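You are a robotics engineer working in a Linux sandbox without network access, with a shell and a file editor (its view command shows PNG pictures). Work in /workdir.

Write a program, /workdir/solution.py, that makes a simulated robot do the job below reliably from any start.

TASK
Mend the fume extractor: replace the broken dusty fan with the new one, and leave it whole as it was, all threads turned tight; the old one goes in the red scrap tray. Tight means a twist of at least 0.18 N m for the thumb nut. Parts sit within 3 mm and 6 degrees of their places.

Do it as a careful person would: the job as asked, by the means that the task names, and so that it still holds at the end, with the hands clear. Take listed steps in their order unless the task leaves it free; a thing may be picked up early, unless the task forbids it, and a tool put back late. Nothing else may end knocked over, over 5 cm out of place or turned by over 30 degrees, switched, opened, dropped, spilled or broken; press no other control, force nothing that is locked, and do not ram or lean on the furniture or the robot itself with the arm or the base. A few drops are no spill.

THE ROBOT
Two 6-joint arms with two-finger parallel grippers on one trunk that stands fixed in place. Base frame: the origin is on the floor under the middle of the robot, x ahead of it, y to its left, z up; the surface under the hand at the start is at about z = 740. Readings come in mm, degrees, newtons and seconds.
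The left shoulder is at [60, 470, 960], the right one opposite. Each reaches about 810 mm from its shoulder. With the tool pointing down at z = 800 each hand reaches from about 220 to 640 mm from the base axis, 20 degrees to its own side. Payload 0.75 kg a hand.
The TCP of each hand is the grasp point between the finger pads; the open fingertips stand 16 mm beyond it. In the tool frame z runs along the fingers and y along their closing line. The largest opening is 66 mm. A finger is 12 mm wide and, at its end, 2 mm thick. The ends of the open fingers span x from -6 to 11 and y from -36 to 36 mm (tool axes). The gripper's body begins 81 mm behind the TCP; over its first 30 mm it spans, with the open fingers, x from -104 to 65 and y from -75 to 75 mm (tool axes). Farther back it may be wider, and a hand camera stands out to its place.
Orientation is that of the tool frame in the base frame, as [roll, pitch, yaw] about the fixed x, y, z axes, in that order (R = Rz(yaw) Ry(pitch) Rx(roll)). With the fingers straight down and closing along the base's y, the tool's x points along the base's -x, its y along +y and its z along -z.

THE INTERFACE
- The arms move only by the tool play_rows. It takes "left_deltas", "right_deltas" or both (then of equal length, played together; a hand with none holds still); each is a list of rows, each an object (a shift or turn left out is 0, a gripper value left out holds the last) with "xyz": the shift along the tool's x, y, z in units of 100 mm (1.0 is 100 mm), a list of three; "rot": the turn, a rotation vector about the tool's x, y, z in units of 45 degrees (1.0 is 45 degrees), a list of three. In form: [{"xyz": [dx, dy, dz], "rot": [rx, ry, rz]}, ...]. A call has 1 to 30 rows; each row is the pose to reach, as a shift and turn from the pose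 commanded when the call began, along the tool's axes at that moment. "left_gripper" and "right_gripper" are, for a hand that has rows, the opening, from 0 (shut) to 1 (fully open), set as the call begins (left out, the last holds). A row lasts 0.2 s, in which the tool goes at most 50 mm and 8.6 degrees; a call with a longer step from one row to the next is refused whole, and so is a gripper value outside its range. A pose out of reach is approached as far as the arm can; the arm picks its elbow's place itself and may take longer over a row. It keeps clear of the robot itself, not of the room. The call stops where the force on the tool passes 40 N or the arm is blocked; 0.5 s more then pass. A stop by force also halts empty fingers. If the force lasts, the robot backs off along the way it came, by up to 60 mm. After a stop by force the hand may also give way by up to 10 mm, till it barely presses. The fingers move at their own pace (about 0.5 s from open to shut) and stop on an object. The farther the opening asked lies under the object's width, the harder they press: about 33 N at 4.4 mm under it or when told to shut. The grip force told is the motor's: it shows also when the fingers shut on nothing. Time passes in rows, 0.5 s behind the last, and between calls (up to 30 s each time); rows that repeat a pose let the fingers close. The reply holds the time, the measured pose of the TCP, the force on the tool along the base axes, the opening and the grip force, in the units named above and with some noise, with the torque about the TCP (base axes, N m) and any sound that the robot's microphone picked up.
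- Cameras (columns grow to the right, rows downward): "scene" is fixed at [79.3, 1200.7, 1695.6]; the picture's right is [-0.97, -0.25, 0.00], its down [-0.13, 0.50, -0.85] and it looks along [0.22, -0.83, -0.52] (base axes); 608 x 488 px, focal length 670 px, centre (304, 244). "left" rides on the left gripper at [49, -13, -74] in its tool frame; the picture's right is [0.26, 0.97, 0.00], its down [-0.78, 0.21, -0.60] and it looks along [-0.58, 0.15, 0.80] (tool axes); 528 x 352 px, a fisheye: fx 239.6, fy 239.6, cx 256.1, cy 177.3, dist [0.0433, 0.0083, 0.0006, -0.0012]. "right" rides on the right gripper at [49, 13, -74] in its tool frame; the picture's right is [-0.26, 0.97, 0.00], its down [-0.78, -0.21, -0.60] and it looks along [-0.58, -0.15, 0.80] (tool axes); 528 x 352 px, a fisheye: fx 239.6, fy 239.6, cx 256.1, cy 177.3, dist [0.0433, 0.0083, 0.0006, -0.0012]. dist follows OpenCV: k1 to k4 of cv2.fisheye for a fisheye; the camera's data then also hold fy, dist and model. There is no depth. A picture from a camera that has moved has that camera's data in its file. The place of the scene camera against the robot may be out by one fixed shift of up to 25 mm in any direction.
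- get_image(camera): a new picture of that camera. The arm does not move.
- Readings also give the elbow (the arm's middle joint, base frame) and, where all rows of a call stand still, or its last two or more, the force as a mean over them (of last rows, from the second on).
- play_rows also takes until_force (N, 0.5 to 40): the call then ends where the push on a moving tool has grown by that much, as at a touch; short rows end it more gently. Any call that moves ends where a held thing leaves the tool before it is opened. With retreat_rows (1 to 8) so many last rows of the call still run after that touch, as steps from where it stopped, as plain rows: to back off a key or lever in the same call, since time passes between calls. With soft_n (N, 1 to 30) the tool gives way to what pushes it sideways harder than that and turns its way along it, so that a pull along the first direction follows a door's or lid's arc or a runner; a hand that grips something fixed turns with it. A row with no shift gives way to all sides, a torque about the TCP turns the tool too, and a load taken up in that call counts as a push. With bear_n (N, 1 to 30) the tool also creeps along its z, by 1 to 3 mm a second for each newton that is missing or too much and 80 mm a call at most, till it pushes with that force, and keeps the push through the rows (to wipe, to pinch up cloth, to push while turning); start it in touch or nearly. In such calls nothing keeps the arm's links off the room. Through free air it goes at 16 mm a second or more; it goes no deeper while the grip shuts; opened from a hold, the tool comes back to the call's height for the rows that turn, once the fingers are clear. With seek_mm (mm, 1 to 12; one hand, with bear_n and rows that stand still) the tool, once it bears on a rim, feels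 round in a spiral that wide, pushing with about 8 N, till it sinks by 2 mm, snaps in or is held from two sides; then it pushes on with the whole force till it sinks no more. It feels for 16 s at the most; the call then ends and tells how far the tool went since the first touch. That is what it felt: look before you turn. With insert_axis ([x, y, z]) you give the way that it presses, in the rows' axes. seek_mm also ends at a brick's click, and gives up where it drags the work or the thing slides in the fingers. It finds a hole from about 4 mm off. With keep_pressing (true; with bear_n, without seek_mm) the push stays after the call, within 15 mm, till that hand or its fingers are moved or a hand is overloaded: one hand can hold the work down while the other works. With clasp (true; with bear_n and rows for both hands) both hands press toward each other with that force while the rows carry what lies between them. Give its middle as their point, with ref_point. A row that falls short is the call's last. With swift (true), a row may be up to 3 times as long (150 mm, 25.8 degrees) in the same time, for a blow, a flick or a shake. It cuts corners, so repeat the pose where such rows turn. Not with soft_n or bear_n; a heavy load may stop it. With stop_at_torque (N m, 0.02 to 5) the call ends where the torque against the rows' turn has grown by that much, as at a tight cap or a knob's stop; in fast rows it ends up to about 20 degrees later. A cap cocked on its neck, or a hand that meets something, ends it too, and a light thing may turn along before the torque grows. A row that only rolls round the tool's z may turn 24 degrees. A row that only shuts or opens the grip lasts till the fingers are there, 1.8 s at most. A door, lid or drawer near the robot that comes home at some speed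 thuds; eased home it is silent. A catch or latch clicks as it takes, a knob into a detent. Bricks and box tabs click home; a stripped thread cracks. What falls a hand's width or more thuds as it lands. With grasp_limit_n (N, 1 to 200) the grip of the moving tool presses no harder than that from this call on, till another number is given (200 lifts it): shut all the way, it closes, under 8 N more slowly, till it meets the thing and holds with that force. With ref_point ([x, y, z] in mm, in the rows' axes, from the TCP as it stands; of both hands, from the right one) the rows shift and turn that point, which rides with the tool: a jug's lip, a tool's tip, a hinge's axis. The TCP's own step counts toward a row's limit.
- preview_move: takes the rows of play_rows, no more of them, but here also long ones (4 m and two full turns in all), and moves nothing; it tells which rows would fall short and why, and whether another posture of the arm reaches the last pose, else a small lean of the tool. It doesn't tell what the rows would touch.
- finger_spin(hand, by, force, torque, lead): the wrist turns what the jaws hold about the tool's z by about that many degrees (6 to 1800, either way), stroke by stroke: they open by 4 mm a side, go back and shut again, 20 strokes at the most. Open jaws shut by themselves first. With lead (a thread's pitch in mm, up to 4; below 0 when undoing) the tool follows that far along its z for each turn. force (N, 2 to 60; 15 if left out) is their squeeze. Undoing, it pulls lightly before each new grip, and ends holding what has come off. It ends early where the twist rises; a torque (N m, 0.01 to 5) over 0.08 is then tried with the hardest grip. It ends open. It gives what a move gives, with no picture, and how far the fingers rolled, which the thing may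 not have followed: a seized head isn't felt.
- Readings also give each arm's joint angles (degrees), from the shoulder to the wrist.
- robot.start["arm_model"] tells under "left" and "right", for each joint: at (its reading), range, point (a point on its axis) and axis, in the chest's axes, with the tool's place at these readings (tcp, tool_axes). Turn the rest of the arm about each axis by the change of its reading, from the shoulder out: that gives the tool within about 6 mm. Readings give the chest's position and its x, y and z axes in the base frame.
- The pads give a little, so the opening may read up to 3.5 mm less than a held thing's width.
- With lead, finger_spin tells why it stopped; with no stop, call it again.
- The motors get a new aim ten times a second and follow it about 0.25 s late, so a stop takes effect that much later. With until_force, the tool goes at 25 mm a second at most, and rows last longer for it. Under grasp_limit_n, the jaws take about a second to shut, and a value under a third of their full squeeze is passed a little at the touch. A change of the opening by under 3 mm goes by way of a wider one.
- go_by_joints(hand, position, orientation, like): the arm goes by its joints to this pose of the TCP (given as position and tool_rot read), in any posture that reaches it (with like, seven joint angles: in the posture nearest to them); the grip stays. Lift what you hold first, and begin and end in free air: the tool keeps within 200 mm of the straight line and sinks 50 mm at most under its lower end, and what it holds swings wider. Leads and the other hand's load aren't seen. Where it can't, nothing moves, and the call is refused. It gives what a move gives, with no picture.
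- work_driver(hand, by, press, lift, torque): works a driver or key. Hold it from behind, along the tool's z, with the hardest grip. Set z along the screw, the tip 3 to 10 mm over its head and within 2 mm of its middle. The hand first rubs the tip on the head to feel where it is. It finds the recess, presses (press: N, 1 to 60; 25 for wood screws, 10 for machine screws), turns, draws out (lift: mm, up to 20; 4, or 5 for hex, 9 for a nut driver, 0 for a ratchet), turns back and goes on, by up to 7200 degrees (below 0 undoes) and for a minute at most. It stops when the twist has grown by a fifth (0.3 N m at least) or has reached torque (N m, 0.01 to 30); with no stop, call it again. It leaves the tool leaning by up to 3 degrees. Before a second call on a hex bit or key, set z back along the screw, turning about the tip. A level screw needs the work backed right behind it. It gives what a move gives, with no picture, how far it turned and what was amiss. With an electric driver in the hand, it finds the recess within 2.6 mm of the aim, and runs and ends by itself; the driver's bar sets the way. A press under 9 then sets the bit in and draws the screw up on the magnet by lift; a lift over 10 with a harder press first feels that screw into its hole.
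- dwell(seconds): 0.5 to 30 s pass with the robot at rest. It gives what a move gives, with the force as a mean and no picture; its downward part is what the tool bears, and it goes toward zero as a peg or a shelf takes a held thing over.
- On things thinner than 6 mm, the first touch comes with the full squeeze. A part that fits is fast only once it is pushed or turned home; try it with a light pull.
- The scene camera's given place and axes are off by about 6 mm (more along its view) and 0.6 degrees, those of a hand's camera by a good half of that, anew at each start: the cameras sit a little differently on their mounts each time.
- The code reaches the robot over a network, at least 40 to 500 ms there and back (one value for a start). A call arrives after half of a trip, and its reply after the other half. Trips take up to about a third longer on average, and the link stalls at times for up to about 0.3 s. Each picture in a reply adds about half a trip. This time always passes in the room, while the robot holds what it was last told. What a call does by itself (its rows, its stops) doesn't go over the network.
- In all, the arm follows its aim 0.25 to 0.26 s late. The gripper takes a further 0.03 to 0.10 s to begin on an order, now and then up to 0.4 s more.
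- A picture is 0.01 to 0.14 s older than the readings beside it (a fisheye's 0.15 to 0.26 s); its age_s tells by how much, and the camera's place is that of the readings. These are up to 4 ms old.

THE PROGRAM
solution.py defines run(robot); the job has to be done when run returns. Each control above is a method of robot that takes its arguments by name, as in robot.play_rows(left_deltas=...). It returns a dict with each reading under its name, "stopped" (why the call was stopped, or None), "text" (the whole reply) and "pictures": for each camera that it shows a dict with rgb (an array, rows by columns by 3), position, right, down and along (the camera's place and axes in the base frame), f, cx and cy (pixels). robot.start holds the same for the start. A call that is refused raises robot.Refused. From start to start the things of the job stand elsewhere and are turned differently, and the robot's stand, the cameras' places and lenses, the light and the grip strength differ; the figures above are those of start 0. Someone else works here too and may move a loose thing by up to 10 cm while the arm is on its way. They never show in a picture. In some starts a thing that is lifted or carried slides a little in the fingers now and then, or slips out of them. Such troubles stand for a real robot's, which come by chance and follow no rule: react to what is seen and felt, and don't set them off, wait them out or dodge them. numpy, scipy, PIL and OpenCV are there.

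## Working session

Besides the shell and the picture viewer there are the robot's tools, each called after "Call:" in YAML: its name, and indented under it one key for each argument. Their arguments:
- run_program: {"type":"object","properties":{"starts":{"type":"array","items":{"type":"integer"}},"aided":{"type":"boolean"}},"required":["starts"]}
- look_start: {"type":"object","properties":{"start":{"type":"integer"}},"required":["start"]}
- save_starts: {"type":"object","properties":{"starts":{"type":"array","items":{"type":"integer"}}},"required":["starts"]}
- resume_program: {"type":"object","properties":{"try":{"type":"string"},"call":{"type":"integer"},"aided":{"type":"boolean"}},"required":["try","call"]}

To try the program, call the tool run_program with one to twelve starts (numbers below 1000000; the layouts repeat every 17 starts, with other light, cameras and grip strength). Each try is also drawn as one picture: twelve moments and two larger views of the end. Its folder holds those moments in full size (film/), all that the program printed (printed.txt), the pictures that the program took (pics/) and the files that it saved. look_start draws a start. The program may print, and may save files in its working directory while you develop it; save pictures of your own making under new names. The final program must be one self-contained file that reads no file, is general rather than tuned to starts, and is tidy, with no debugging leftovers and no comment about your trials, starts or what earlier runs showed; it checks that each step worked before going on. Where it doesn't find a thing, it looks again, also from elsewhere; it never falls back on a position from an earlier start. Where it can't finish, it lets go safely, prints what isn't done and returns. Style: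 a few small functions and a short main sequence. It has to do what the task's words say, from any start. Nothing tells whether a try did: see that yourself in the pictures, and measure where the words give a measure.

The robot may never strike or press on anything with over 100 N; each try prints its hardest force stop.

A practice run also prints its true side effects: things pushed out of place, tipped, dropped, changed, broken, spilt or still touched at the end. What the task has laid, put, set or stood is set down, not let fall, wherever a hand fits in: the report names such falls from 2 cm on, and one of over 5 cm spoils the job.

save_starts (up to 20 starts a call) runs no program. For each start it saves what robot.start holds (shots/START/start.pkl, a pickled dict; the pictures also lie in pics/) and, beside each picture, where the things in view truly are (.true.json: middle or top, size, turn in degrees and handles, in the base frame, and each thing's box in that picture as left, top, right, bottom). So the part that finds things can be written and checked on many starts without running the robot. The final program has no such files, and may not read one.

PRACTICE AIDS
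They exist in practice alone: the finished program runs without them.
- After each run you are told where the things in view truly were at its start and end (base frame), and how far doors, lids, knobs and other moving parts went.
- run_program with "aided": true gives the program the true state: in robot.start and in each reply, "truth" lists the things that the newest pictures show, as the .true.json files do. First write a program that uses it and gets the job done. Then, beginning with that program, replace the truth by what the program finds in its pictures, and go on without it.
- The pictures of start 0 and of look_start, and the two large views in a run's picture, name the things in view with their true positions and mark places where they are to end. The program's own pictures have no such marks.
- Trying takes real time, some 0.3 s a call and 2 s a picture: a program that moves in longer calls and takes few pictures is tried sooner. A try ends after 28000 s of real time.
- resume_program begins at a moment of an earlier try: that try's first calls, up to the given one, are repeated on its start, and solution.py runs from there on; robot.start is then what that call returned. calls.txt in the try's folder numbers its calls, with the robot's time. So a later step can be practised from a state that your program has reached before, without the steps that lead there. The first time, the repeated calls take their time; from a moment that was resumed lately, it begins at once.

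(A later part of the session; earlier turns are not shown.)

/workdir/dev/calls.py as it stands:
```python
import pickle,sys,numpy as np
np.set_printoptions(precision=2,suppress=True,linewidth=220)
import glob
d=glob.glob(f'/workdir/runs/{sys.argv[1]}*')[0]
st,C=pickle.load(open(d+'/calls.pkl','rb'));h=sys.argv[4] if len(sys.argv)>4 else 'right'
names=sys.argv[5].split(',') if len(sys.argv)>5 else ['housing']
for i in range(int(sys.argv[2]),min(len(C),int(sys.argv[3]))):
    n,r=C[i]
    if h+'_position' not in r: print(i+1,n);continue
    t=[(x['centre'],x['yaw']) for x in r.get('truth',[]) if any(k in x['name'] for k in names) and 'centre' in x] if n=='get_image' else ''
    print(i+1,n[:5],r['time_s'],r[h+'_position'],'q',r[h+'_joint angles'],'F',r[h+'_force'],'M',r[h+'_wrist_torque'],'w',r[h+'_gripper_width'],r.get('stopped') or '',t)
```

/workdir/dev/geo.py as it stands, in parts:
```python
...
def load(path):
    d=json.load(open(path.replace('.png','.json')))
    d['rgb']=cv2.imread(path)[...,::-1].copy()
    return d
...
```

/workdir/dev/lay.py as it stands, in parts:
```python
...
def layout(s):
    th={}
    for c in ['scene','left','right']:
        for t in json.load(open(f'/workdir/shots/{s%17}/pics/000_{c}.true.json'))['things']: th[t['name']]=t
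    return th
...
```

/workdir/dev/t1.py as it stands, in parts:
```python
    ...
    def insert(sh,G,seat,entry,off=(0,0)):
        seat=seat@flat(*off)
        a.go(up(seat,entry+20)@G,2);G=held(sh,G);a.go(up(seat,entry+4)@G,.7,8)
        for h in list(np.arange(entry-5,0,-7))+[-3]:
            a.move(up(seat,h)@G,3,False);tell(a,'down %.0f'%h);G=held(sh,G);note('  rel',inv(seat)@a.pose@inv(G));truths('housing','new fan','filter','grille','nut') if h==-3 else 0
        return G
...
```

```bash
cd /workdir; python3 dev/calls.py 019_start3 358 367 left fan; python3 - <<'E'
import pickle,numpy as np
st,C=pickle.load(open('/workdir/runs/019_start3/calls.pkl','rb'))
for h in('left','right'): print(st['arm_model'][h]['range'])
print(C[363][1]['text'][:600])
E
sed -n '55,130p' runs/019_start2/log.txt | cut -c1-170
```

```text
359 go_by 548.2 [278.8, 450.3, 1053.5] q [5.3, -27.1, 0.0, 117.3, -0.1, 88.9, 5.4] F [-0.5, 0.0, 0.3] M [0.01, 0.0, -0.02] w 65.9  
360 play_ 552.6 [272.8, -43.2, 903.8] q [67.5, 45.9, 0.0, 48.4, -0.1, 85.9, 0.2] F [-3.4, 9.0, -2.5] M [-0.12, -0.01, -0.01] w 65.9  
361 dwell 553.7 [272.8, -43.4, 904.0] q [67.5, 45.9, 0.0, 48.3, -0.1, 85.9, 0.2] F [-2.7, 7.9, -1.1] M [-0.12, -0.03, 0.0] w 65.9  
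362 get_image
363 play_ 560.0 [255.2, -39.6, 879.0] q [69.4, 44.1, 0.0, 56.5, -1.0, 79.6, 156.2] F [3.8, -8.7, -0.1] M [0.1, 0.07, -0.03] w 65.9  
364 play_ 561.4 [253.7, -39.4, 878.1] q [69.5, 44.1, 0.0, 56.8, -0.9, 79.5, 174.9] F [1.2, -5.1, -1.0] M [0.07, -0.02, -0.02] w 65.9  
365 play_ 562.2 [253.2, -39.9, 878.2] q [69.5, 44.0, 0.0, 56.8, -0.7, 79.4, 175.0] F [3.2, -8.6, -0.2] M [0.14, -0.02, -0.04] w 65.9  
366 play_ 563.5 [253.2, -39.7, 878.4] q [69.5, 44.0, 0.0, 56.8, -0.7, 79.4, 175.0] F [2.9, -7.6, 0.2] M [0.12, 0.03, 0.0] w 65.9  
367 play_ 564.7 [253.3, -39.7, 878.6] q [69.5, 44.0, 0.0, 56.9, -0.7, 79.4, 175.0] F [2.6, -6.4, 0.0] M [0.15, 0.02, -0.02] w 65.9  
[[-175.0, 175.0], [-104.0, 70.0], [0.0, 0.0], [2.0, 178.0], [-175.0, 175.0], [-105.0, 126.0], [-175.0, 175.0]]
[[-175.0, 175.0], [-104.0, 70.0], [0.0, 0.0], [2.0, 178.0], [-175.0, 175.0], [-105.0, 126.0], [-175.0, 175.0]]
time_s: 561.4
left_position: [253.7, -39.4, 878.1]
left_tool_rot: [-179.1, 0.5, -74.8]
left_force: [1.2, -5.1, -1.0]
left_wrist_torque: [0.07, -0.02, -0.02]
left_gripper_width: 65.9
left_gripper_force: 0.0
left_joint angles: [69.5, 44.1, 0.0, 56.8, -0.9, 79.5, 174.9]
left_elbow: [150.4, 233.5, 1134.2]
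left hand out of reach, approached as far as the arm can: row 4 (row 4: joint 6 at its end (1 is at the shoulder); short by 2.0 mm and 5.0 degrees)
right_position: [287.5, -450.4, 1050.6]
right_tool_rot: [-179.8, 4.3, 177.0]
right_force: [3.0, 0.6, -0.5]
right_wrist_torque: [-0.01, -0.02, 0.01]
r
[169] sight thumb nut [ 572.18 -179.99  836.61] yaw -95.4 tilt 0.0 0.83
[171]   gripped [0.92 0.21 0.38] [-0.23 -0.99  0.43 -0.06 -0.36 -0.06]
[172] stroke 1.77 -0.05 None [ 1.1  -0.4   0.96] [-0.18 -0.57 -0.28  0.    0.13 -0.78]
[177] sight thumb nut [ 572.64 -179.7   837.6 ] yaw -95.4 tilt 0.0 0.77
[180]   gripped [ 0.22 -0.5   0.24] [-0.25 -0.08 -0.33  0.04  0.34 -0.24]
[181] stroke 2.66 -0.04 None [ 0.54 -0.68  1.06] [-0.2  -0.3   0.25  0.03 -0.09 -0.59]
[186] sight thumb nut [ 572.71 -180.12  838.15] yaw -95.4 tilt 0.0 0.90
[188]   gripped [-0.55 -0.43 -1.75] [ 0.05 -0.59  0.24  0.12 -0.27 -0.13]
[189] stroke 3.55 -0.00 None [-0.55 -0.14 -1.36] [ 0.01 -0.5   0.15  0.19 -0.17 -0.81]
[194] sight thumb nut [ 572.66 -179.89  839.05] yaw -95.4 tilt 0.0 0.73
[198]   gripped [3.18 3.74 6.58] [-0.01 -2.96  0.2  -0.08 -0.01 -0.1 ]
[199]   >> play_rows ['stopped in row 14 (right hand): the held thing left the tool; the commanded pose is now the measured one']
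[199] stroke 4.37 -0.02 stopped in row 14 (right hand): the held thing left the tool; the commanded pose is now the measured one [3.22 1.93 8.79] [0. 0. 0. 0. 0. 0.]
[203] sight thumb nut [ 572.66 -179.89  839.05] yaw -95.4 tilt 0.0 0.00
[203] TROUBLE a thumb nut is not where it was
[209] sight extractor [ 566.91 -230.31  821.32] yaw -102.5 tilt 0.0 0.19
[212] search extractor [ 567.03 -205.93  820.47] yaw -110.1 tilt 0.0 0.93
[215] confirm extractor [ 567.   -206.1   820.74] yaw -110.3 tilt 0.0 0.92
[218] sight extractor [ 566.86 -206.39  820.84] yaw -110.3 tilt 0.0 0.88
[225] sight thumb nut [ 589.67 -147.07  839.69] yaw -110.2 tilt 0.0 0.81
[228]   gripped [ 0.01 -0.37 -0.16] [ 0.07  1.1   0.74  0.12 -0.67 -0.39]
[229] stroke 4.74 0.09 None [ 3.33 -6.56  0.6 ] [-0.12  1.45 -1.17  0.01  1.24 -0.25]
[234] sight thumb nut [ 588.28 -147.65  839.72] yaw -110.2 tilt 0.0 0.81
[237]   gripped [ 0.87  0.28 -1.4 ] [-0.19  1.14  0.98  0.37 -0.71 -0.45]
[238] stroke 5.12 0.03 None [ 3.7  -5.52 -0.28] [-0.14  1.4  -1.42  0.02  0.99 -0.42]
[243] sight thumb nut [ 587.61 -145.86  840.14] yaw -110.1 tilt 0.0 0.76
[247]   gripped [ 0.36 -0.67 -0.55] [-0.21  1.08  1.2   0.12 -1.07 -0.54]
[248] stroke 5.50 0.02 None [ 3.89 -6.75  0.4 ] [-0.21  1.25 -1.41  0.17  0.95 -0.52]
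[255] sight thumb nut [ 586.64 -146.78  840.19] yaw -110.1 tilt 0.0 0.85
[257]   gripped [ 0.11  0.27 -1.18] [-0.15  1.41  0.96 -0.06 -0.65 -0.43]
[258] stroke 5.87 -0.02 None [ 4.56 -6.6  -0.57] [-0.1   1.5  -1.45  0.08  0.98 -0.75]
[263] sight thumb nut [ 586.98 -146.41  840.62] yaw -110.1 tilt 0.0 0.69
[267]   gripped [-4.57 -2.62 -8.33] [-0.39  0.84  0.96  0.15 -0.58 -0.66]
[268] stroke 6.25 0.03 None [-0.88 -9.04 -7.03] [-0.14  0.86 -0.91  0.06  0.44 -0.62]
[273] sight thumb nut [ 582.18 -148.8   841.16] yaw -110.2 tilt 0.0 0.81
[276]   gripped [-0.11 -0.33 -1.72] [-0.21  0.87  1.11 -0.1  -0.78 -0.48]
[277] stroke 6.62 -0.03 None [ 4.58 -6.55  0.88] [-0.15  1.09 -1.06 -0.01  0.73 -0.69]
[282] sight thumb nut [ 582.41 -148.94  840.8 ] yaw -110.1 tilt 0.0 0.77
[285]   gripped [ 0.49 -0.27 -1.92] [-0.18  0.82  1.36  0.24 -0.91 -0.5 ]
[286]   >> play_rows ['stopped in row 19 (right hand): the held thing left the tool; the commanded pose is now the measured one']
[286] stroke 6.93 -0.02 stopped in row 19 (right hand): the held thing left the tool; the commanded pose is now the measured one [  6.54 -13.63  -7.62] [0. 0. 0. 0. 0. 0.
[293] sight thumb nut [ 592.2  -138.54  841.56] yaw -110.3 tilt 0.0 0.33
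[293] TROUBLE a thumb nut is not where it was
[299] sight extractor [ 566.83 -194.87  820.82] yaw -113.8 tilt 0.0 0.90
[307] sight thumb nut [ 592.39 -138.29  841.45] yaw -113.8 tilt 0.0 0.81
[310]   gripped [-0.22 -0.23 -1.47] [-0.49  1.88  1.1   0.87 -0.95 -0.21]
[311] stroke 7.31 0.01 None [ 3.55 -7.53 -0.37] [-0.25  2.44 -1.9   0.5   1.24 -0.29]
[313] STEP lift_out thumb nut
[317]   go 4 5 [-1.51  1.32  4.34] 0.87
[331] park thumb nut [ 332.   -648.    754.21] yaw 0.0 tilt 0.0
[334] sight extractor [ 566.91 -194.72  821.04] yaw -113.7 tilt 0.0 0.89
[335] plan thumb nut 16 roll -4.83 -3.91 [ 332.   -648.    754.21] yaw 180.0 tilt 0.0
[340]   go 4 3 [ 0.92  0.82 -1.18] 0.25
[342] sight thumb nut [ 591.81 -139.18  841.56] yaw -113.8 tilt 0.0 0.85
[354]   go 5 3 [3.88 3.5  1.2 ] 1.51
[356]   held [ 0.01  0.05 -5.69] yaw -149.9 tilt 16.9 0.82
[362]   go 5 2.00 [2.23 2.88 0.46] 1.18
[365]   held [ 0.27  0.28 -6.14] yaw -149.7 tilt 16.5 0.88
[365] lowered thumb nut [-6.45 -1.76  1.14] yaw -0.2 tilt 1.5
[369] sight thumb nut [ 338.95 -645.42  756.06] yaw 179.9 tilt 0.0 0.81
[369] STEP lift_out grille
[386]   go 4 5 [-0.06  0.64  0.63] 3.62
[388] park grille [ 524.   -504.    743.21] yaw 0.0 tilt 0.0
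[394]   go 4 3 [-2.15 -0.14 -1.92] 0.59
[396] sight extractor [ 566.69 -194.73  820.66] yaw -113.6 tilt 0.0 0.91
[397] plan grille 0 roll -7.89 -4.21 [ 524.   -504.    743.21] yaw -150.0 tilt 0.0
[400] sight grille [ 566.89 -195.07  820.89] yaw -113.7 tilt 0.0 0.90
[408]   go 4 3 [-0.74  2.74 -1.55] 0.75
[410]   held [  0.46   0.04 -18.16] yaw -149.8 tilt 0.3 0.84
[415]   held [  0.44   0.06 -18.16] yaw -149.5 tilt 0.5 0.88
[415] lowered grille [0.14 0.43 0.56] yaw 0.9 tilt 0.1
[419] sight grille [ 523.84 -504.01  743.86] yaw -149.1 tilt 0.0 0.88
[419] STEP lift_out filter
[433] park filter [ 352.   -260.    749.71] yaw 0.0 tilt 0.0
[437] sight extractor [ 567.55 -195.32  821.11] yaw -113.6 tilt 0.0 0.81
[438] plan filter 0 roll -37.96 5.68 [ 352.   -260.    749.71] yaw -150.0 tilt 0.0
```

```bash
cd /workdir; sed -n '150,350p' runs/019_start2/log.txt | grep -v "sight thumb" | cut -c1-150; echo; sed -n '50,118p' runs/019_start14/log.txt | grep -v "sight thumb"| cut -c1-150; python3 - <<'E'
import pickle,numpy as np
st,C=pickle.load(open('/workdir/runs/019_start3/calls.pkl','rb'))
for h in('left','right'): print(np.round(st['arm_model'][h]['axis'],2).tolist(),st['arm_model'][h]['at'])
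E
```

```text
[507] sight new fan [ 378.16 -407.93  764.85] yaw -18.5 tilt 0.0 0.66
[515] sight extractor [ 565.14 -196.65  822.68] yaw -114.2 tilt 0.0 0.63
[519]   held [ -0.24  -0.05 -18.22] yaw -45.0 tilt 0.4 0.66
[526]   held [ -0.14  -0.06 -18.32] yaw -45.4 tilt 0.7 0.65
[526] lowered new fan [ 0.88 -0.14 -0.38] yaw -0.3 tilt 0.3
[530] sight new fan [ 566.15 -197.09  776.7 ] yaw -24.4 tilt 0.0 0.65
[530] placed new fan [ 0.5  -0.36 -1.27] yaw -0.3 tilt 0.0
[530] STEP fit filter
[533] sight extractor [ 565.76 -196.53  820.95] yaw -114.2 tilt 0.0 0.76
[534] plan filter 0 roll 5.73 -37.41 [ 565.76 -196.53  802.15] yaw -114.2 tilt 0.0
[538] sight filter [ 351.89 -260.85  749.62] yaw -150.2 tilt 0.0 0.83
[547] sight extractor [ 566.11 -197.54  821.08] yaw -114.2 tilt 0.0 0.77
[551]   held [  0.39   0.41 -17.94] yaw 179.7 tilt 0.2 0.63
[555]   go 4 0.73 [-0.42  0.47 -0.89] 0.12
[561]   held [  0.37   0.35 -17.83] yaw 179.8 tilt 0.3 0.68
[561] lowered filter [0.11 0.58 0.04] yaw 0.0 tilt 0.4
[565] sight filter [ 566.37 -197.05  802.28] yaw -114.2 tilt 0.0 0.82
[565] placed filter [0.23 0.77 0.13] yaw -0.0 tilt 0.0
[565] STEP fit grille
[569] sight extractor [ 565.77 -196.57  820.92] yaw -114.2 tilt 0.0 0.85
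[570] plan grille 0 roll -5.14 -7.40 [ 565.77 -196.57  820.92] yaw -114.2 tilt 0.0
[576] sight grille [ 523.75 -504.04  743.66] yaw -149.1 tilt 0.0 0.89
[582] sight extractor [ 564.11 -197.46  823.3 ] yaw -114.3 tilt 0.0 0.87
[586]   held [ -0.32  -0.02 -19.37] yaw -150.9 tilt 0.1 0.75
[593]   held [ -0.38   0.02 -19.35] yaw -150.5 tilt 0.4 0.86
[593] lowered grille [-0.61  0.75 -0.12] yaw 0.2 tilt 0.1
[597] sight grille [ 566.77 -196.32  820.57] yaw -114.1 tilt 0.0 0.89
[597] placed grille [-0.64  0.82 -0.35] yaw 0.1 tilt 0.0
[597] STEP fit thumb nut
[600] sight extractor [ 566.63 -196.29  820.64] yaw -114.0 tilt 0.0 0.89
[601] plan thumb nut 0 roll 1.03 3.28 [ 541.37 -252.91  841.84] yaw -84.0 tilt 0.0
[615] sight extractor [ 566.57 -195.92  821.31] yaw -114.1 tilt 0.0 0.92
[619]   held [ 0.75 -0.18 -7.12] yaw -106.8 tilt 1.9 0.88
[625]   go 5 0.73 [ 0.92 -5.41 -1.27] 1.31
[628]   held [ 0.71 -0.23 -7.34] yaw -106.9 tilt 2.3 0.78
[628] lowered thumb nut [2.46 2.21 9.66] yaw -0.4 tilt 2.1
[632]   held [ 0.38 -0.23 -6.04] yaw -106.7 tilt 5.1 0.81
[638]   held [ 1.02 -0.27 -7.05] yaw -106.6 tilt 5.0 0.79
[638] lowered thumb nut [0.5  3.59 9.23] yaw -0.1 tilt 3.8
[642]   held [ 1.18 -0.11 -7.13] yaw -106.5 tilt 5.4 0.79
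[647]   held [ 0.2  -0.48 -5.8 ] yaw -106.7 tilt 7.0 0.75
[647] lowered thumb nut [ 1.26 -1.96  0.44] yaw -0.1 tilt 3.2
[651] placed thumb nut [ 0.82 -1.65  0.04] yaw -0.1 tilt 0.0
[651] STEP tighten thumb nut
[654] sight extractor [ 566.41 -196.38  820.74] yaw -114.0 tilt 0.0 0.87
[663]   gripped [-0.83 -0.23 -1.18] [-0.12  2.13 -0.05  0.53  0.02 -0.55]
[664] stroke 5.11 0.02 None [-0.62 -0.85 -2.16] [-0.03  2.12 -0.23  0.45  0.27 -0.04]
[671]   gripped [-0.05  0.03 -0.56] [-0.3   2.11 -0.12 -0.02  0.1  -0.46]
[672] stroke 4.23 0.01 None [-0.27  0.22 -1.27] [-0.35  2.06 -0.17  0.02  0.16  0.29]
[679]   gripped [-1.22 -0.14 -0.32] [-0.24  2.35 -0.54  0.36  0.42 -0.81]
[680] stroke 3.34 -0.03 None [-0.81 -0.84 -1.2 ] [-0.12  2.19 -0.42  0.27  0.35  0.24]
[687]   gripped [-0.35 -0.12 -0.96] [-0.17  2.25 -0.43  0.24  0.23 -0.73]
[688] stroke 2.45 0.05 None [-0.34 -0.51 -1.94] [-0.1   2.13 -0.4   0.16  0.21 -0.21]
[695]   gripped [-0.2   0.26 -0.01] [-0.34  2.18 -0.28  0.54  0.05 -0.92]
[696] stroke 1.57 0.04 None [-0.45  0.18 -1.12] [-0.23  2.1  -0.37  0.2   0.14 -0.01]
[703]   gripped [ 0.06 -0.17 -0.59] [-0.2   2.22 -0.35  0.42  0.21 -0.6 ]
[704] stroke 0.68 0.00 None [-0.21  0.33 -1.54] [-0.2   2.14 -0.39  0.22  0.3  -0.02]
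[712]   gripped [ 0.08 -0.32 -1.61] [-0.3   2.16 -0.24  0.24  0.24 -0.71]
[713]   >> play_rows ['stopped in row 24 (right hand): the torque grew by the amount asked; the commanded pose is now the measured one']
[713] stroke -0.07 -0.08 stopped in row 24 (right hand): the torque grew by the amount asked; the commanded pose is now the measured one [-0.69  2.24 
[724]   gripped [ 0.2  -1.    1.11] [ 0.24  1.34  0.17  0.3  -0.25  1.01]
[725] stroke -0.07 0.27 None [-0.01 -0.89  1.21] [ 0.22  1.32  0.23  0.3  -0.36  2.1 ]
[726] firm 0.03 [0.   0.   0.02]
[727] firm 0.03 [0.   0.   0.02 0.12]
[728] firm 0.03 [0.   0.   0.02 0.12 0.11]
[729] firm 0.03 [0.   0.   0.02 0.12 0.11 0.12]
[730] firm 0.03 [0.   0.   0.02 0.12 0.11 0.12 0.21]
[731] firm 0.03 [0.   0.   0.02 0.12 0.11 0.12 0.21 0.32]
[732] firm 0.03 [0.   0.   0.02 0.12 0.11 0.12 0.21 0.32 0.38]
[733] firm 0.03 [0.   0.   0.02 0.12 0.11 0.12 0.21 0.32 0.38 0.35]
[733] tight -0.07 0.75
[735] STEP fit thumb nut
[738] sight extractor [ 566.08 -197.22  820.56] yaw -113.8 tilt 0.0 0.87
[739] plan thumb nut 16 roll -2.47 -4.87 [ 591.09 -140.48  841.76] yaw -113.8 tilt 0.0
[755] sight extractor [ 565.91 -197.04  821.49] yaw -113.7 tilt 0.0 0.91
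[759]   held [-1.09 -4.98 -6.88] yaw -151.2 tilt 24.4 0.56
[765]   go 5 0.73 [-0.02 -0.11 -0.11] 1.86
[768]   held [ 1.01 -1.67 -9.08] yaw -148.6 tilt 14.3 0.67
[768] lowered thumb nut [-3.37  2.52  9.59] yaw 0.5 tilt 13.7
[772]   held [ 0.44 -0.2  -8.37] yaw -148.0 tilt 18.1 0.74
[778]   go 5 0.73 [0.04 0.57 1.33] 1.30
[782]   held [-0.08 -0.37 -7.86] yaw -148.2 tilt 17.1 0.82
[782] lowered thumb nut [ 0.35  0.12 -0.69] yaw 0.2 tilt 1.7
[786] placed thumb nut [ 0.76 -0.78  0.11] yaw 0.2 tilt 0.0
[786] STEP tighten thumb nut
[789] sight extractor [ 566.42 -197.25  820.58] yaw -113.8 tilt 0.0 0.91
[799]   gripped [ 0.31 -0.76 -1.57] [ 0.42  1.31 -0.04 -0.14 -0.4   0.65]
[800] stroke 5.62 -0.01 None [-4.74  6.98 -2.09] [ 0.03  1.54 -2.    0.33  1.09  0.33]
[809]   gripped [1.98 1.16 5.78] [ 0.06  1.12  0.55 -0.07 -0.93  0.48]
[810] stroke 5.25 0.06 None [-1.37  5.95  5.32] [ 0.42  2.15 -3.12  0.2   1.76  0.51]
[819]   gripped [-0.2  -0.07 -3.27] [ 0.27  1.12  0.34  0.06 -0.5   0.53]
[820] stroke 4.87 0.02 None [-4.65  6.5  -3.85] [ 0.14  1.72 -2.38  0.42  1.23  0.19]
[828]   gripped [0.29 1.06 4.14] [ 0.32  1.18  0.51 -0.1  -0.77  0.6 ]
[829] stroke 4.50 -0.11 None [-2.4   5.86  3.88] [ 0.41  1.09 -1.1   0.21  0.29  0.5 ]
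[837]   gripped [ 0.53 -0.48  1.8 ] [ 0.1   1.06  0.37 -0.11 -0.67  0.41]
[838] stroke 4.12 -0.01 None [-4.36  7.02  1.33] [ 0.07  1.56 -2.39  0.36  1.29  0.36]
[846]   gripped [ 0.52 -0.12 -0.94] [ 0.39  1.1   0.79 -0.08 -0.92  0.54]
[847] stroke 3.75 -0.08 None [-4.2   7.08 -1.3 ] [ 0.2   0.98 -1.32  0.04  0.26  0.3 ]
[856]   gripped [ 0.38 -1.2  -3.47] [ 0.13  0.52  0.27 -0.02 -0.69  0.66]
[857] stroke 3.37 0.02 None [-4.93  7.07 -3.81] [ 0.07  1.48 -2.34  0.28  1.22  0.39]
[865]   gripped [-0.18 -0.38 -2.16] [-0.    0.79  0.86  0.16 -1.04  0.48]
[866] stroke 3.00 0.00 None [-5.01  6.5  -2.79] [ 0.28  1.4  -2.72  0.    1.51  0.35]
[875]   gripped [1.66 0.17 8.76] [ 0.15  1.2   0.28 -0.18 -0.71  0.29]
[876] stroke 2.62 -0.05 None [-2.9   6.89  8.22] [ 0.2   1.13 -2.22  0.28  0.95  0.06]
[885]   gripped [ 0.65 -1.14 -1.48] [ 0.01  0.43  1.01  0.38 -1.18  0.2 ]
[886] stroke 2.25 -0.04 None [-4.43  7.52 -2.01] [ 0.02  1.18 -1.75  0.11  0.71  0.58]
[895]   gripped [-0.08 -0.07 -3.57] [ 0.24  0.86  0.45  0.06 -0.51  0.67]
[896] stroke 1.87 0.07 None [-4.69  6.54 -4.  ] [ 0.16  1.21 -2.42  0.29  1.14  0.83]
[907]   gripped [0.41 0.84 0.82] [ 0.21  1.02  0.35  0.11 -0.77  0.33]
[908] stroke 1.50 0.09 None [-2.82  5.79  0.43] [ 0.45  2.14 -3.47  0.1   1.77  0.48]
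[915]   gripped [ 0.37  0.1  -1.38] [ 0.3   1.05  0.14 -0.02 -0.54  0.48]
[916] stroke 1.12 0.08 None [-3.99  6.61 -2.1 ] [ 0.16  1.97 -3.32  0.46  1.89  0.18]
[926]   gripped [ 0.37 -0.36 -2.46] [ 0.39  2.05 -0.19 -0.36 -0.25  0.22]
[927] stroke 0.75 0.11 None [-1.96  2.51 -2.94] [ 0.55  2.17 -3.48  0.39  1.87  0.38]
[937]   gripped [ 0.8  -0.35  0.78] [-0.02  1.13  0.94  0.09 -1.14  0.12]
[938] stroke 0.37 0.06 None [-3.81  7.8   0.1 ] [ 0.09  1.47 -2.52  0.02  1.29  0.45]
[945]   gripped [-0.11 -0.89 -1.99] [ 0.4   1.44  0.21 -0.26 -0.62  0.45]
[946] stroke -0.00 0.13 None [-4.96  7.05 -2.05] [ 0.06  1.45 -2.26  0.22  0.97  0.75]
[953]   gripped [ 0.55  0.58 -1.54] [ 0.21  1.29  0.82  0.18 -0.99 -0.04]
[954]   >> play_rows ['stopped in row 9 (right hand): the torque grew by the amount asked; the commanded pose is now the measured one']
[954] stroke -0.12 0.05 stopped in row 9 (right hand): the torque grew by the amount asked; the commanded pose is now the measured one [-4.02  1.51 -0
[964]   gripped [ 0.93  0.51 -1.42] [ 0.39  1.31  1.04 -0.44 -0.23  0.14]
[965] stroke -0.13 -0.04 None [ 0.49  0.62 -1.24] [ 0.32 -1.32  0.93 -0.26 -0.25  0.39]
[966] firm 0 [ 0.  0. -0.]
[967] firm 0 [ 0.    0.   -0.   -0.02]
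[968] firm 0 [ 0.    0.   -0.   -0.02 -0.  ]
[969] firm 0 [ 0.    0.   -0.   -0.02 -0.   -0.04]
[970] firm 0 [ 0.    0.   -0.   -0.02 -0.   -0.04  0.01]
[971] firm 0 [ 0.    0.   -0.   -0.02 -0.   -0.04  0.01 -0.03]
[972] firm 0 [ 0.    0.   -0.   -0.02 -0.   -0.04  0.01 -0.03 -0.02]
[973] firm 0 [ 0.    0.   -0.   -0.02 -0.   -0.04  0.01 -0.03 -0.02  0.07]
[974] firm 0 [ 0.    0.   -0.   -0.02 -0.   -0.04  0.01 -0.03 -0.02  0.07 -0.04]
[975] firm 0 [ 0.    0.   -0.   -0.02 -0.   -0.04  0.01 -0.03 -0.02  0.07 -0.04 -0.08]
[976] firm 0 [ 0.    0.   -0.   -0.02 -0.   -0.04  0.01 -0.03 -0.02  0.07 -0.04 -0.08 -0.07]
[977] firm 0 [ 0.    0.   -0.   -0.02 -0.   -0.04  0.01 -0.03 -0.02  0.07 -0.04 -0.08 -0.07 -0.06]
[985]   gripped [ 2.08 -1.03 -0.9 ] [ 0.04  0.56  1.92 -0.28 -0.66 -0.02]
[986] stroke -0.50 -0.08 None [-7.03 13.49 -1.83] [-0.64  0.79  0.08 -0.39  0.24 -0.01]
[993]   gripped [ 0.34 -0.4  -1.14] [ 0.24  1.21  0.87 -0.14 -0.16  0.05]
[994] stroke -0.87 0.35 None [-2.84  5.82 -1.83] [0.21 0.69 0.48 0.12 0.01 1.42]
[1001]   gripped [-0.37  0.02 -1.14] [ 0.27  0.99  1.33 -0.23 -0.51  0.07]
[1002]   >> play_rows ['stopped in row 3 (right hand): the torque grew by the amount asked; the commanded pose is now the measured one']
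[1002] stroke -0.88 -0.03 stopped in row 3 (right hand): the torque grew by the amount asked; the commanded pose is now the measured one [-0.94  0.23 
[1013]   gripped [2.38 2.26 6.41] [ 0.34  1.78  0.27 -0.97  0.25  0.55]
[1014] stroke -0.88 0.19 None [1.9  2.24 6.32] [ 0.36 -1.41  0.15 -0.56  0.32  1.79]
[1015] firm 0.03 [0.   0.   0.29]
[1016] firm 0.03 [0.   0.   0.29 0.25]
[1017] firm 0.03 [0.   0.   0.29 0.25 0.19]
[1018] firm 0.03 [0.   0.   0.29 0.25 0.19 0.15]
[1019] firm 0.03 [0.   0.   0.29 0.25 0.19 0.15 0.01]
[1020] firm 0.03 [ 0.    0.    0.29  0.25  0.19  0.15  0.01 -0.02]
[1021] firm 0.03 [ 0.    0.    0.29  0.25  0.19  0.15  0.01 -0.02 -0.09]
[1022] firm 0.03 [ 0.    0.    0.29  0.25  0.19  0.15  0.01 -0.02 -0.09  0.01]
[1023] firm 0.03 [ 0.    0.    0.29  0.25  0.19  0.15  0.01 -0.02 -0.09  0.01  0.07]
[1024] firm 0.03 [ 0.    0.    0.29  0.25  0.19  0.15  0.01 -0.02 -0.09  0.01  0.07 -0.07]
[1025] firm 0.03 [ 0.    0.    0.29  0.25  0.19  0.15  0.01 -0.02 -0.09  0.01  0.07 -0.07 -0.04]
[1026] firm 0.03 [ 0.    0.    0.29  0.25  0.19  0.15  0.01 -0.02 -0.09  0.01  0.07 -0.07 -0.04  0.12]
[1034]   gripped [ 0.23 -1.03 -1.04] [ 0.09  1.15  0.98 -0.36 -0.43  0.41]
[1035]   >> play_rows ['stopped in row 3 (right hand): the torque grew by the amount asked; the commanded pose is now the measured one']
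[1035] stroke -0.89 -0.15 stopped in row 3 (right hand): the torque grew by the amount asked; the commanded pose is now the measured one [-0.77 -2.32 
[1044]   gripped [ 0.59  0.33 -1.66] [ 0.08  1.3   0.41 -0.85 -0.08  0.91]
[1045] stroke -0.89 0.18 None [ 0.31  0.35 -1.58] [ 0.31 -1.7   0.24 -0.92  0.    2.23]
[1046] firm 0 [0.   0.   0.33]
[1047] firm 0 [0.   0.   0.33 0.33]
[1048] firm 0 [0.   0.   0.33 0.33 0.44]
[1048] tight -0.89 -0.10

[145]   gripped [ 0.31  0.66 -0.08] [-0.29  0.05 -0.23  0.27 -0.16 -0.28]
[146] stroke 3.24 0.07 None [ 4.14 -3.3   1.27] [-0.49  0.29 -1.28  0.01  0.81 -0.07]
[153]   gripped [-0.1   0.62  0.97] [-0.3   0.07 -0.11  0.01 -0.14  0.04]
[154] stroke 3.56 0.00 None [ 4.61 -3.62  2.72] [-0.39  0.2  -0.97 -0.31  0.39  0.07]
[161]   gripped [-0.35  0.45  0.25] [-0.37  0.01 -0.23  0.16 -0.08 -0.1 ]
[162] stroke 3.89 0.03 None [ 4.9  -3.77  1.45] [-0.39  0.04 -0.82 -0.21  0.4   0.19]
[169]   gripped [-0.32 -0.22 -1.02] [-0.28  0.09 -0.55 -0.06  0.11  0.12]
[170] stroke 4.21 0.10 None [ 3.52 -3.01  0.57] [-0.56  0.06 -0.98 -0.    0.48 -0.11]
[178]   gripped [0.98 0.26 1.6 ] [-0.26  0.04 -0.3   0.25 -0.01 -0.28]
[179] stroke 4.54 0.05 None [ 4.75 -2.05  2.9 ] [-0.57 -0.16 -0.33  0.11 -0.16 -0.2 ]
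[186]   gripped [-0.47  0.55  0.83] [-0.25  0.02 -0.29 -0.1  -0.02  0.13]
[187] stroke 4.86 0.09 None [ 4.79 -3.47  2.43] [-0.37  0.1  -0.76 -0.11  0.24 -0.02]
[194]   gripped [ 0.21  0.23 -0.72] [-0.21  0.04 -0.21 -0.17  0.01  0.54]
[195] stroke 5.19 0.09 None [ 4.74 -3.17  0.55] [-0.47 -0.03 -0.97  0.12  0.34 -0.37]
[202]   gripped [-1.09  0.32 -1.06] [-0.29 -0.   -0.39 -0.06 -0.03  0.04]
[203] stroke 5.51 0.03 None [ 4.37 -4.05  0.32] [-0.34  0.15 -1.34  0.02  0.59 -0.14]
[210]   gripped [ 0.6   0.39 -1.47] [-0.18  0.16 -0.54 -0.01  0.28  0.4 ]
[211] stroke 5.84 0.07 None [ 3.74 -2.51  0.31] [-0.51  0.14 -1.43 -0.12  0.5   0.29]
[218]   gripped [-0.36  0.62 -2.96] [-0.24  0.    0.07 -0.24 -0.25  0.29]
[219] stroke 6.16 0.05 None [ 4.27 -3.53 -1.46] [-0.42  0.02 -0.96  0.09  0.06 -0.03]
[227]   gripped [ 0.56  0.12 -0.8 ] [-0.24 -0.19  0.05 -0.26 -0.43  0.46]
[228] stroke 6.49 -0.08 None [ 3.56 -2.32  0.45] [-0.64  0.15 -1.51 -0.18  0.74 -0.1 ]
[237]   gripped [0.22 0.45 1.46] [ 0.06 -0.12 -0.31  0.22 -0.22 -0.26]
[238] stroke 6.81 0.06 None [ 4.51 -2.96  2.98] [-0.45 -0.23 -0.84  0.12 -0.04 -0.1 ]
[245]   gripped [-0.26  0.49 -1.02] [-0.21 -0.14  0.03 -0.15 -0.32  0.27]
[246] stroke 7.14 0.02 None [ 4.9  -3.66  0.2 ] [-0.4   0.16 -1.56  0.01  0.76  0.04]
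[248] STEP lift_out thumb nut
[260] park thumb nut [ 544.   -280.    754.87] yaw 0.0 tilt 0.0
[263] sight extractor [499.94 -90.57 821.43] yaw 95.0 tilt 0.0 0.80
[264] plan thumb nut 16 roll -5.03 7.20 [ 544.   -280.    754.87] yaw 60.0 tilt 0.0
[276]   held [ 3.07 -0.64 -5.85] yaw 44.6 tilt 15.8 0.94
[280]   held [ 1.8  -0.   -4.72] yaw 44.8 tilt 14.7 0.81
[280] lowered thumb nut [-0.33  1.38 -0.01] yaw -0.0 tilt 1.9
[284] STEP unscrew thumb nut
[288] sight extractor [500.07 -90.68 821.6 ] yaw 94.9 tilt 0.0 0.76
[298]   gripped [-0.4  -0.94  0.03] [ 0.24 -0.11 -0.25  0.1  -0.06  0.21]
[299] stroke 0.89 -0.03 None [-0.51 -0.22  0.56] [ 0.17 -0.04 -0.29  0.12  0.04 -0.76]
[306]   gripped [0.83 0.16 1.12] [ 0.13 -0.13 -0.11  0.08 -0.12  0.09]
[307] stroke 1.77 -0.03 None [ 1.13 -0.25  1.82] [ 0.18 -0.1  -0.02  0.1  -0.25 -0.78]
[314]   gripped [ 0.44 -0.31  0.13] [ 0.14  0.03 -0.32  0.08  0.12  0.23]
[315] stroke 2.66 -0.06 None [ 0.44 -0.31  0.93] [ 0.15  0.08 -0.27  0.09  0.   -0.98]
[322]   gripped [ 0.17 -0.8  -0.31] [ 0.17 -0.01 -0.22  0.08 -0.1   0.26]
[323] stroke 3.55 -0.06 None [ 0.37 -0.59  0.3 ] [ 0.14 -0.   -0.11  0.17 -0.19 -0.4 ]
[330]   gripped [ 0.89 -0.22 -0.47] [ 0.18 -0.04 -0.25 -0.11  0.05  0.29]
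[331] stroke 4.43 -0.04 None [ 0.99 -0.31  0.25] [ 0.16 -0.   -0.18  0.02 -0.08 -0.88]
[338]   gripped [0.82 0.49 0.37] [ 0.07 -0.18  0.09  0.18 -0.21  0.07]
[339] stroke 5.32 -0.05 None [ 1.12 -0.23  0.97] [ 0.2  -0.   -0.13  0.07 -0.06 -0.78]
[346]   gripped [-0.41 -1.03 -1.16] [ 0.15 -0.08 -0.15  0.1  -0.11  0.01]
[[0.0, 0.0, -1.0], [0.77, 0.63, 0.0], [0.0, 0.0, 0.0], [0.77, 0.63, 0.0], [-0.63, 0.77, -0.06], [0.77, 0.63, 0.0], [0.01, -0.01, 1.0]] [50.68, 10.27, 0.0, 76.41, -0.06, 93.96, 50.56]
[[0.0, 0.0, 1.0], [-0.77, 0.64, 0.0], [0.0, 0.0, 0.0], [-0.77, 0.64, 0.0], [0.63, 0.76, 0.16], [-0.77, 0.64, 0.0], [-0.01, -0.01, -1.0]] [50.3, 8.17, 0.0, 72.47, 0.0, 99.88, 50.21]
```

```bash
cd /workdir; python3 - <<'E'
import sys;sys.path.insert(0,'dev')
from lay import *
for s in range(17):
    th=layout(s);h=th['extractor housing'];c=np.array(h['centre'][:2]);a=np.radians(h['yaw']);u=62*np.array([np.cos(a),np.sin(a)])
    S=np.array([60,-470]);n=np.linalg.norm
    print(s,c,h['yaw'],'nuts',int(n(c+u-S)),int(n(c-u-S)),'fan',th['new fan']['centre'][:2],int(n(th['new fan']['centre'][:2]-c)),'tray',int(n(th['red scrap tray']['centre'][:2]-c)),[(k,v['centre'][:2]) for k,v in th.items() if 'centre' in v and n(v['centre'][:2]-c)<300 and k not in('extractor housing','new fan','carbon filter','extractor grille','thumb nut','red scrap tray','broken dusty fan')])
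E
```

```text
0 [ 449. -167.] -81.0 nuts 466 525 fan [275.0, -235.0] 186 tray 225 [('leaflet', [657.0, -20.0])]
1 [ 323. -176.] -64.0 nuts 375 421 fan [471.0, -381.0] 252 tray 359 []
2 [ 565. -243.] -95.0 nuts 526 586 fan [380.0, -409.0] 248 tray 253 []
3 [294. -76.] -36.0 nuts 456 468 fan [495.0, -62.0] 201 tray 379 []
4 [354. -84.] -167.0 nuts 439 534 fan [431.0, -341.0] 268 tray 243 []
5 [ 439. -120.] -66.0 nuts 499 538 fan [413.0, -284.0] 166 tray 241 []
6 [ 297. -221.] -96.0 nuts 297 394 fan [259.0, -406.0] 188 tray 297 []
7 [ 457. -153.] -95.0 nuts 467 552 fan [367.0, -418.0] 279 tray 234 [('leaflet', [711.0, -241.0])]
8 [ 324. -239.] -69.0 nuts 334 376 fan [477.0, -376.0] 205 tray 205 []
9 [391. -60.] -75.0 nuts 492 565 fan [522.0, -307.0] 279 tray 203 []
10 [ 448. -128.] -130.0 nuts 456 578 fan [478.0, -426.0] 299 tray 223 []
11 [ 396. -158.] -117.0 nuts 400 517 fan [320.0, -370.0] 225 tray 249 []
12 [ 404. -114.] -81.0 nuts 460 534 fan [461.0, -306.0] 200 tray 213 []
13 [ 365. -137.] -68.0 nuts 428 481 fan [488.0, -400.0] 290 tray 233 []
14 [500. -86.] -92.0 nuts 543 628 fan [397.0, -340.0] 274 tray 228 [('leaflet', [700.0, -110.0])]
15 [ 457. -225.] -79.0 nuts 448 491 fan [406.0, -412.0] 193 tray 350 [('leaflet', [690.0, -277.0])]
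16 [ 320. -270.] -48.0 nuts 338 329 fan [400.0, -507.0] 250 tray 241 []
```

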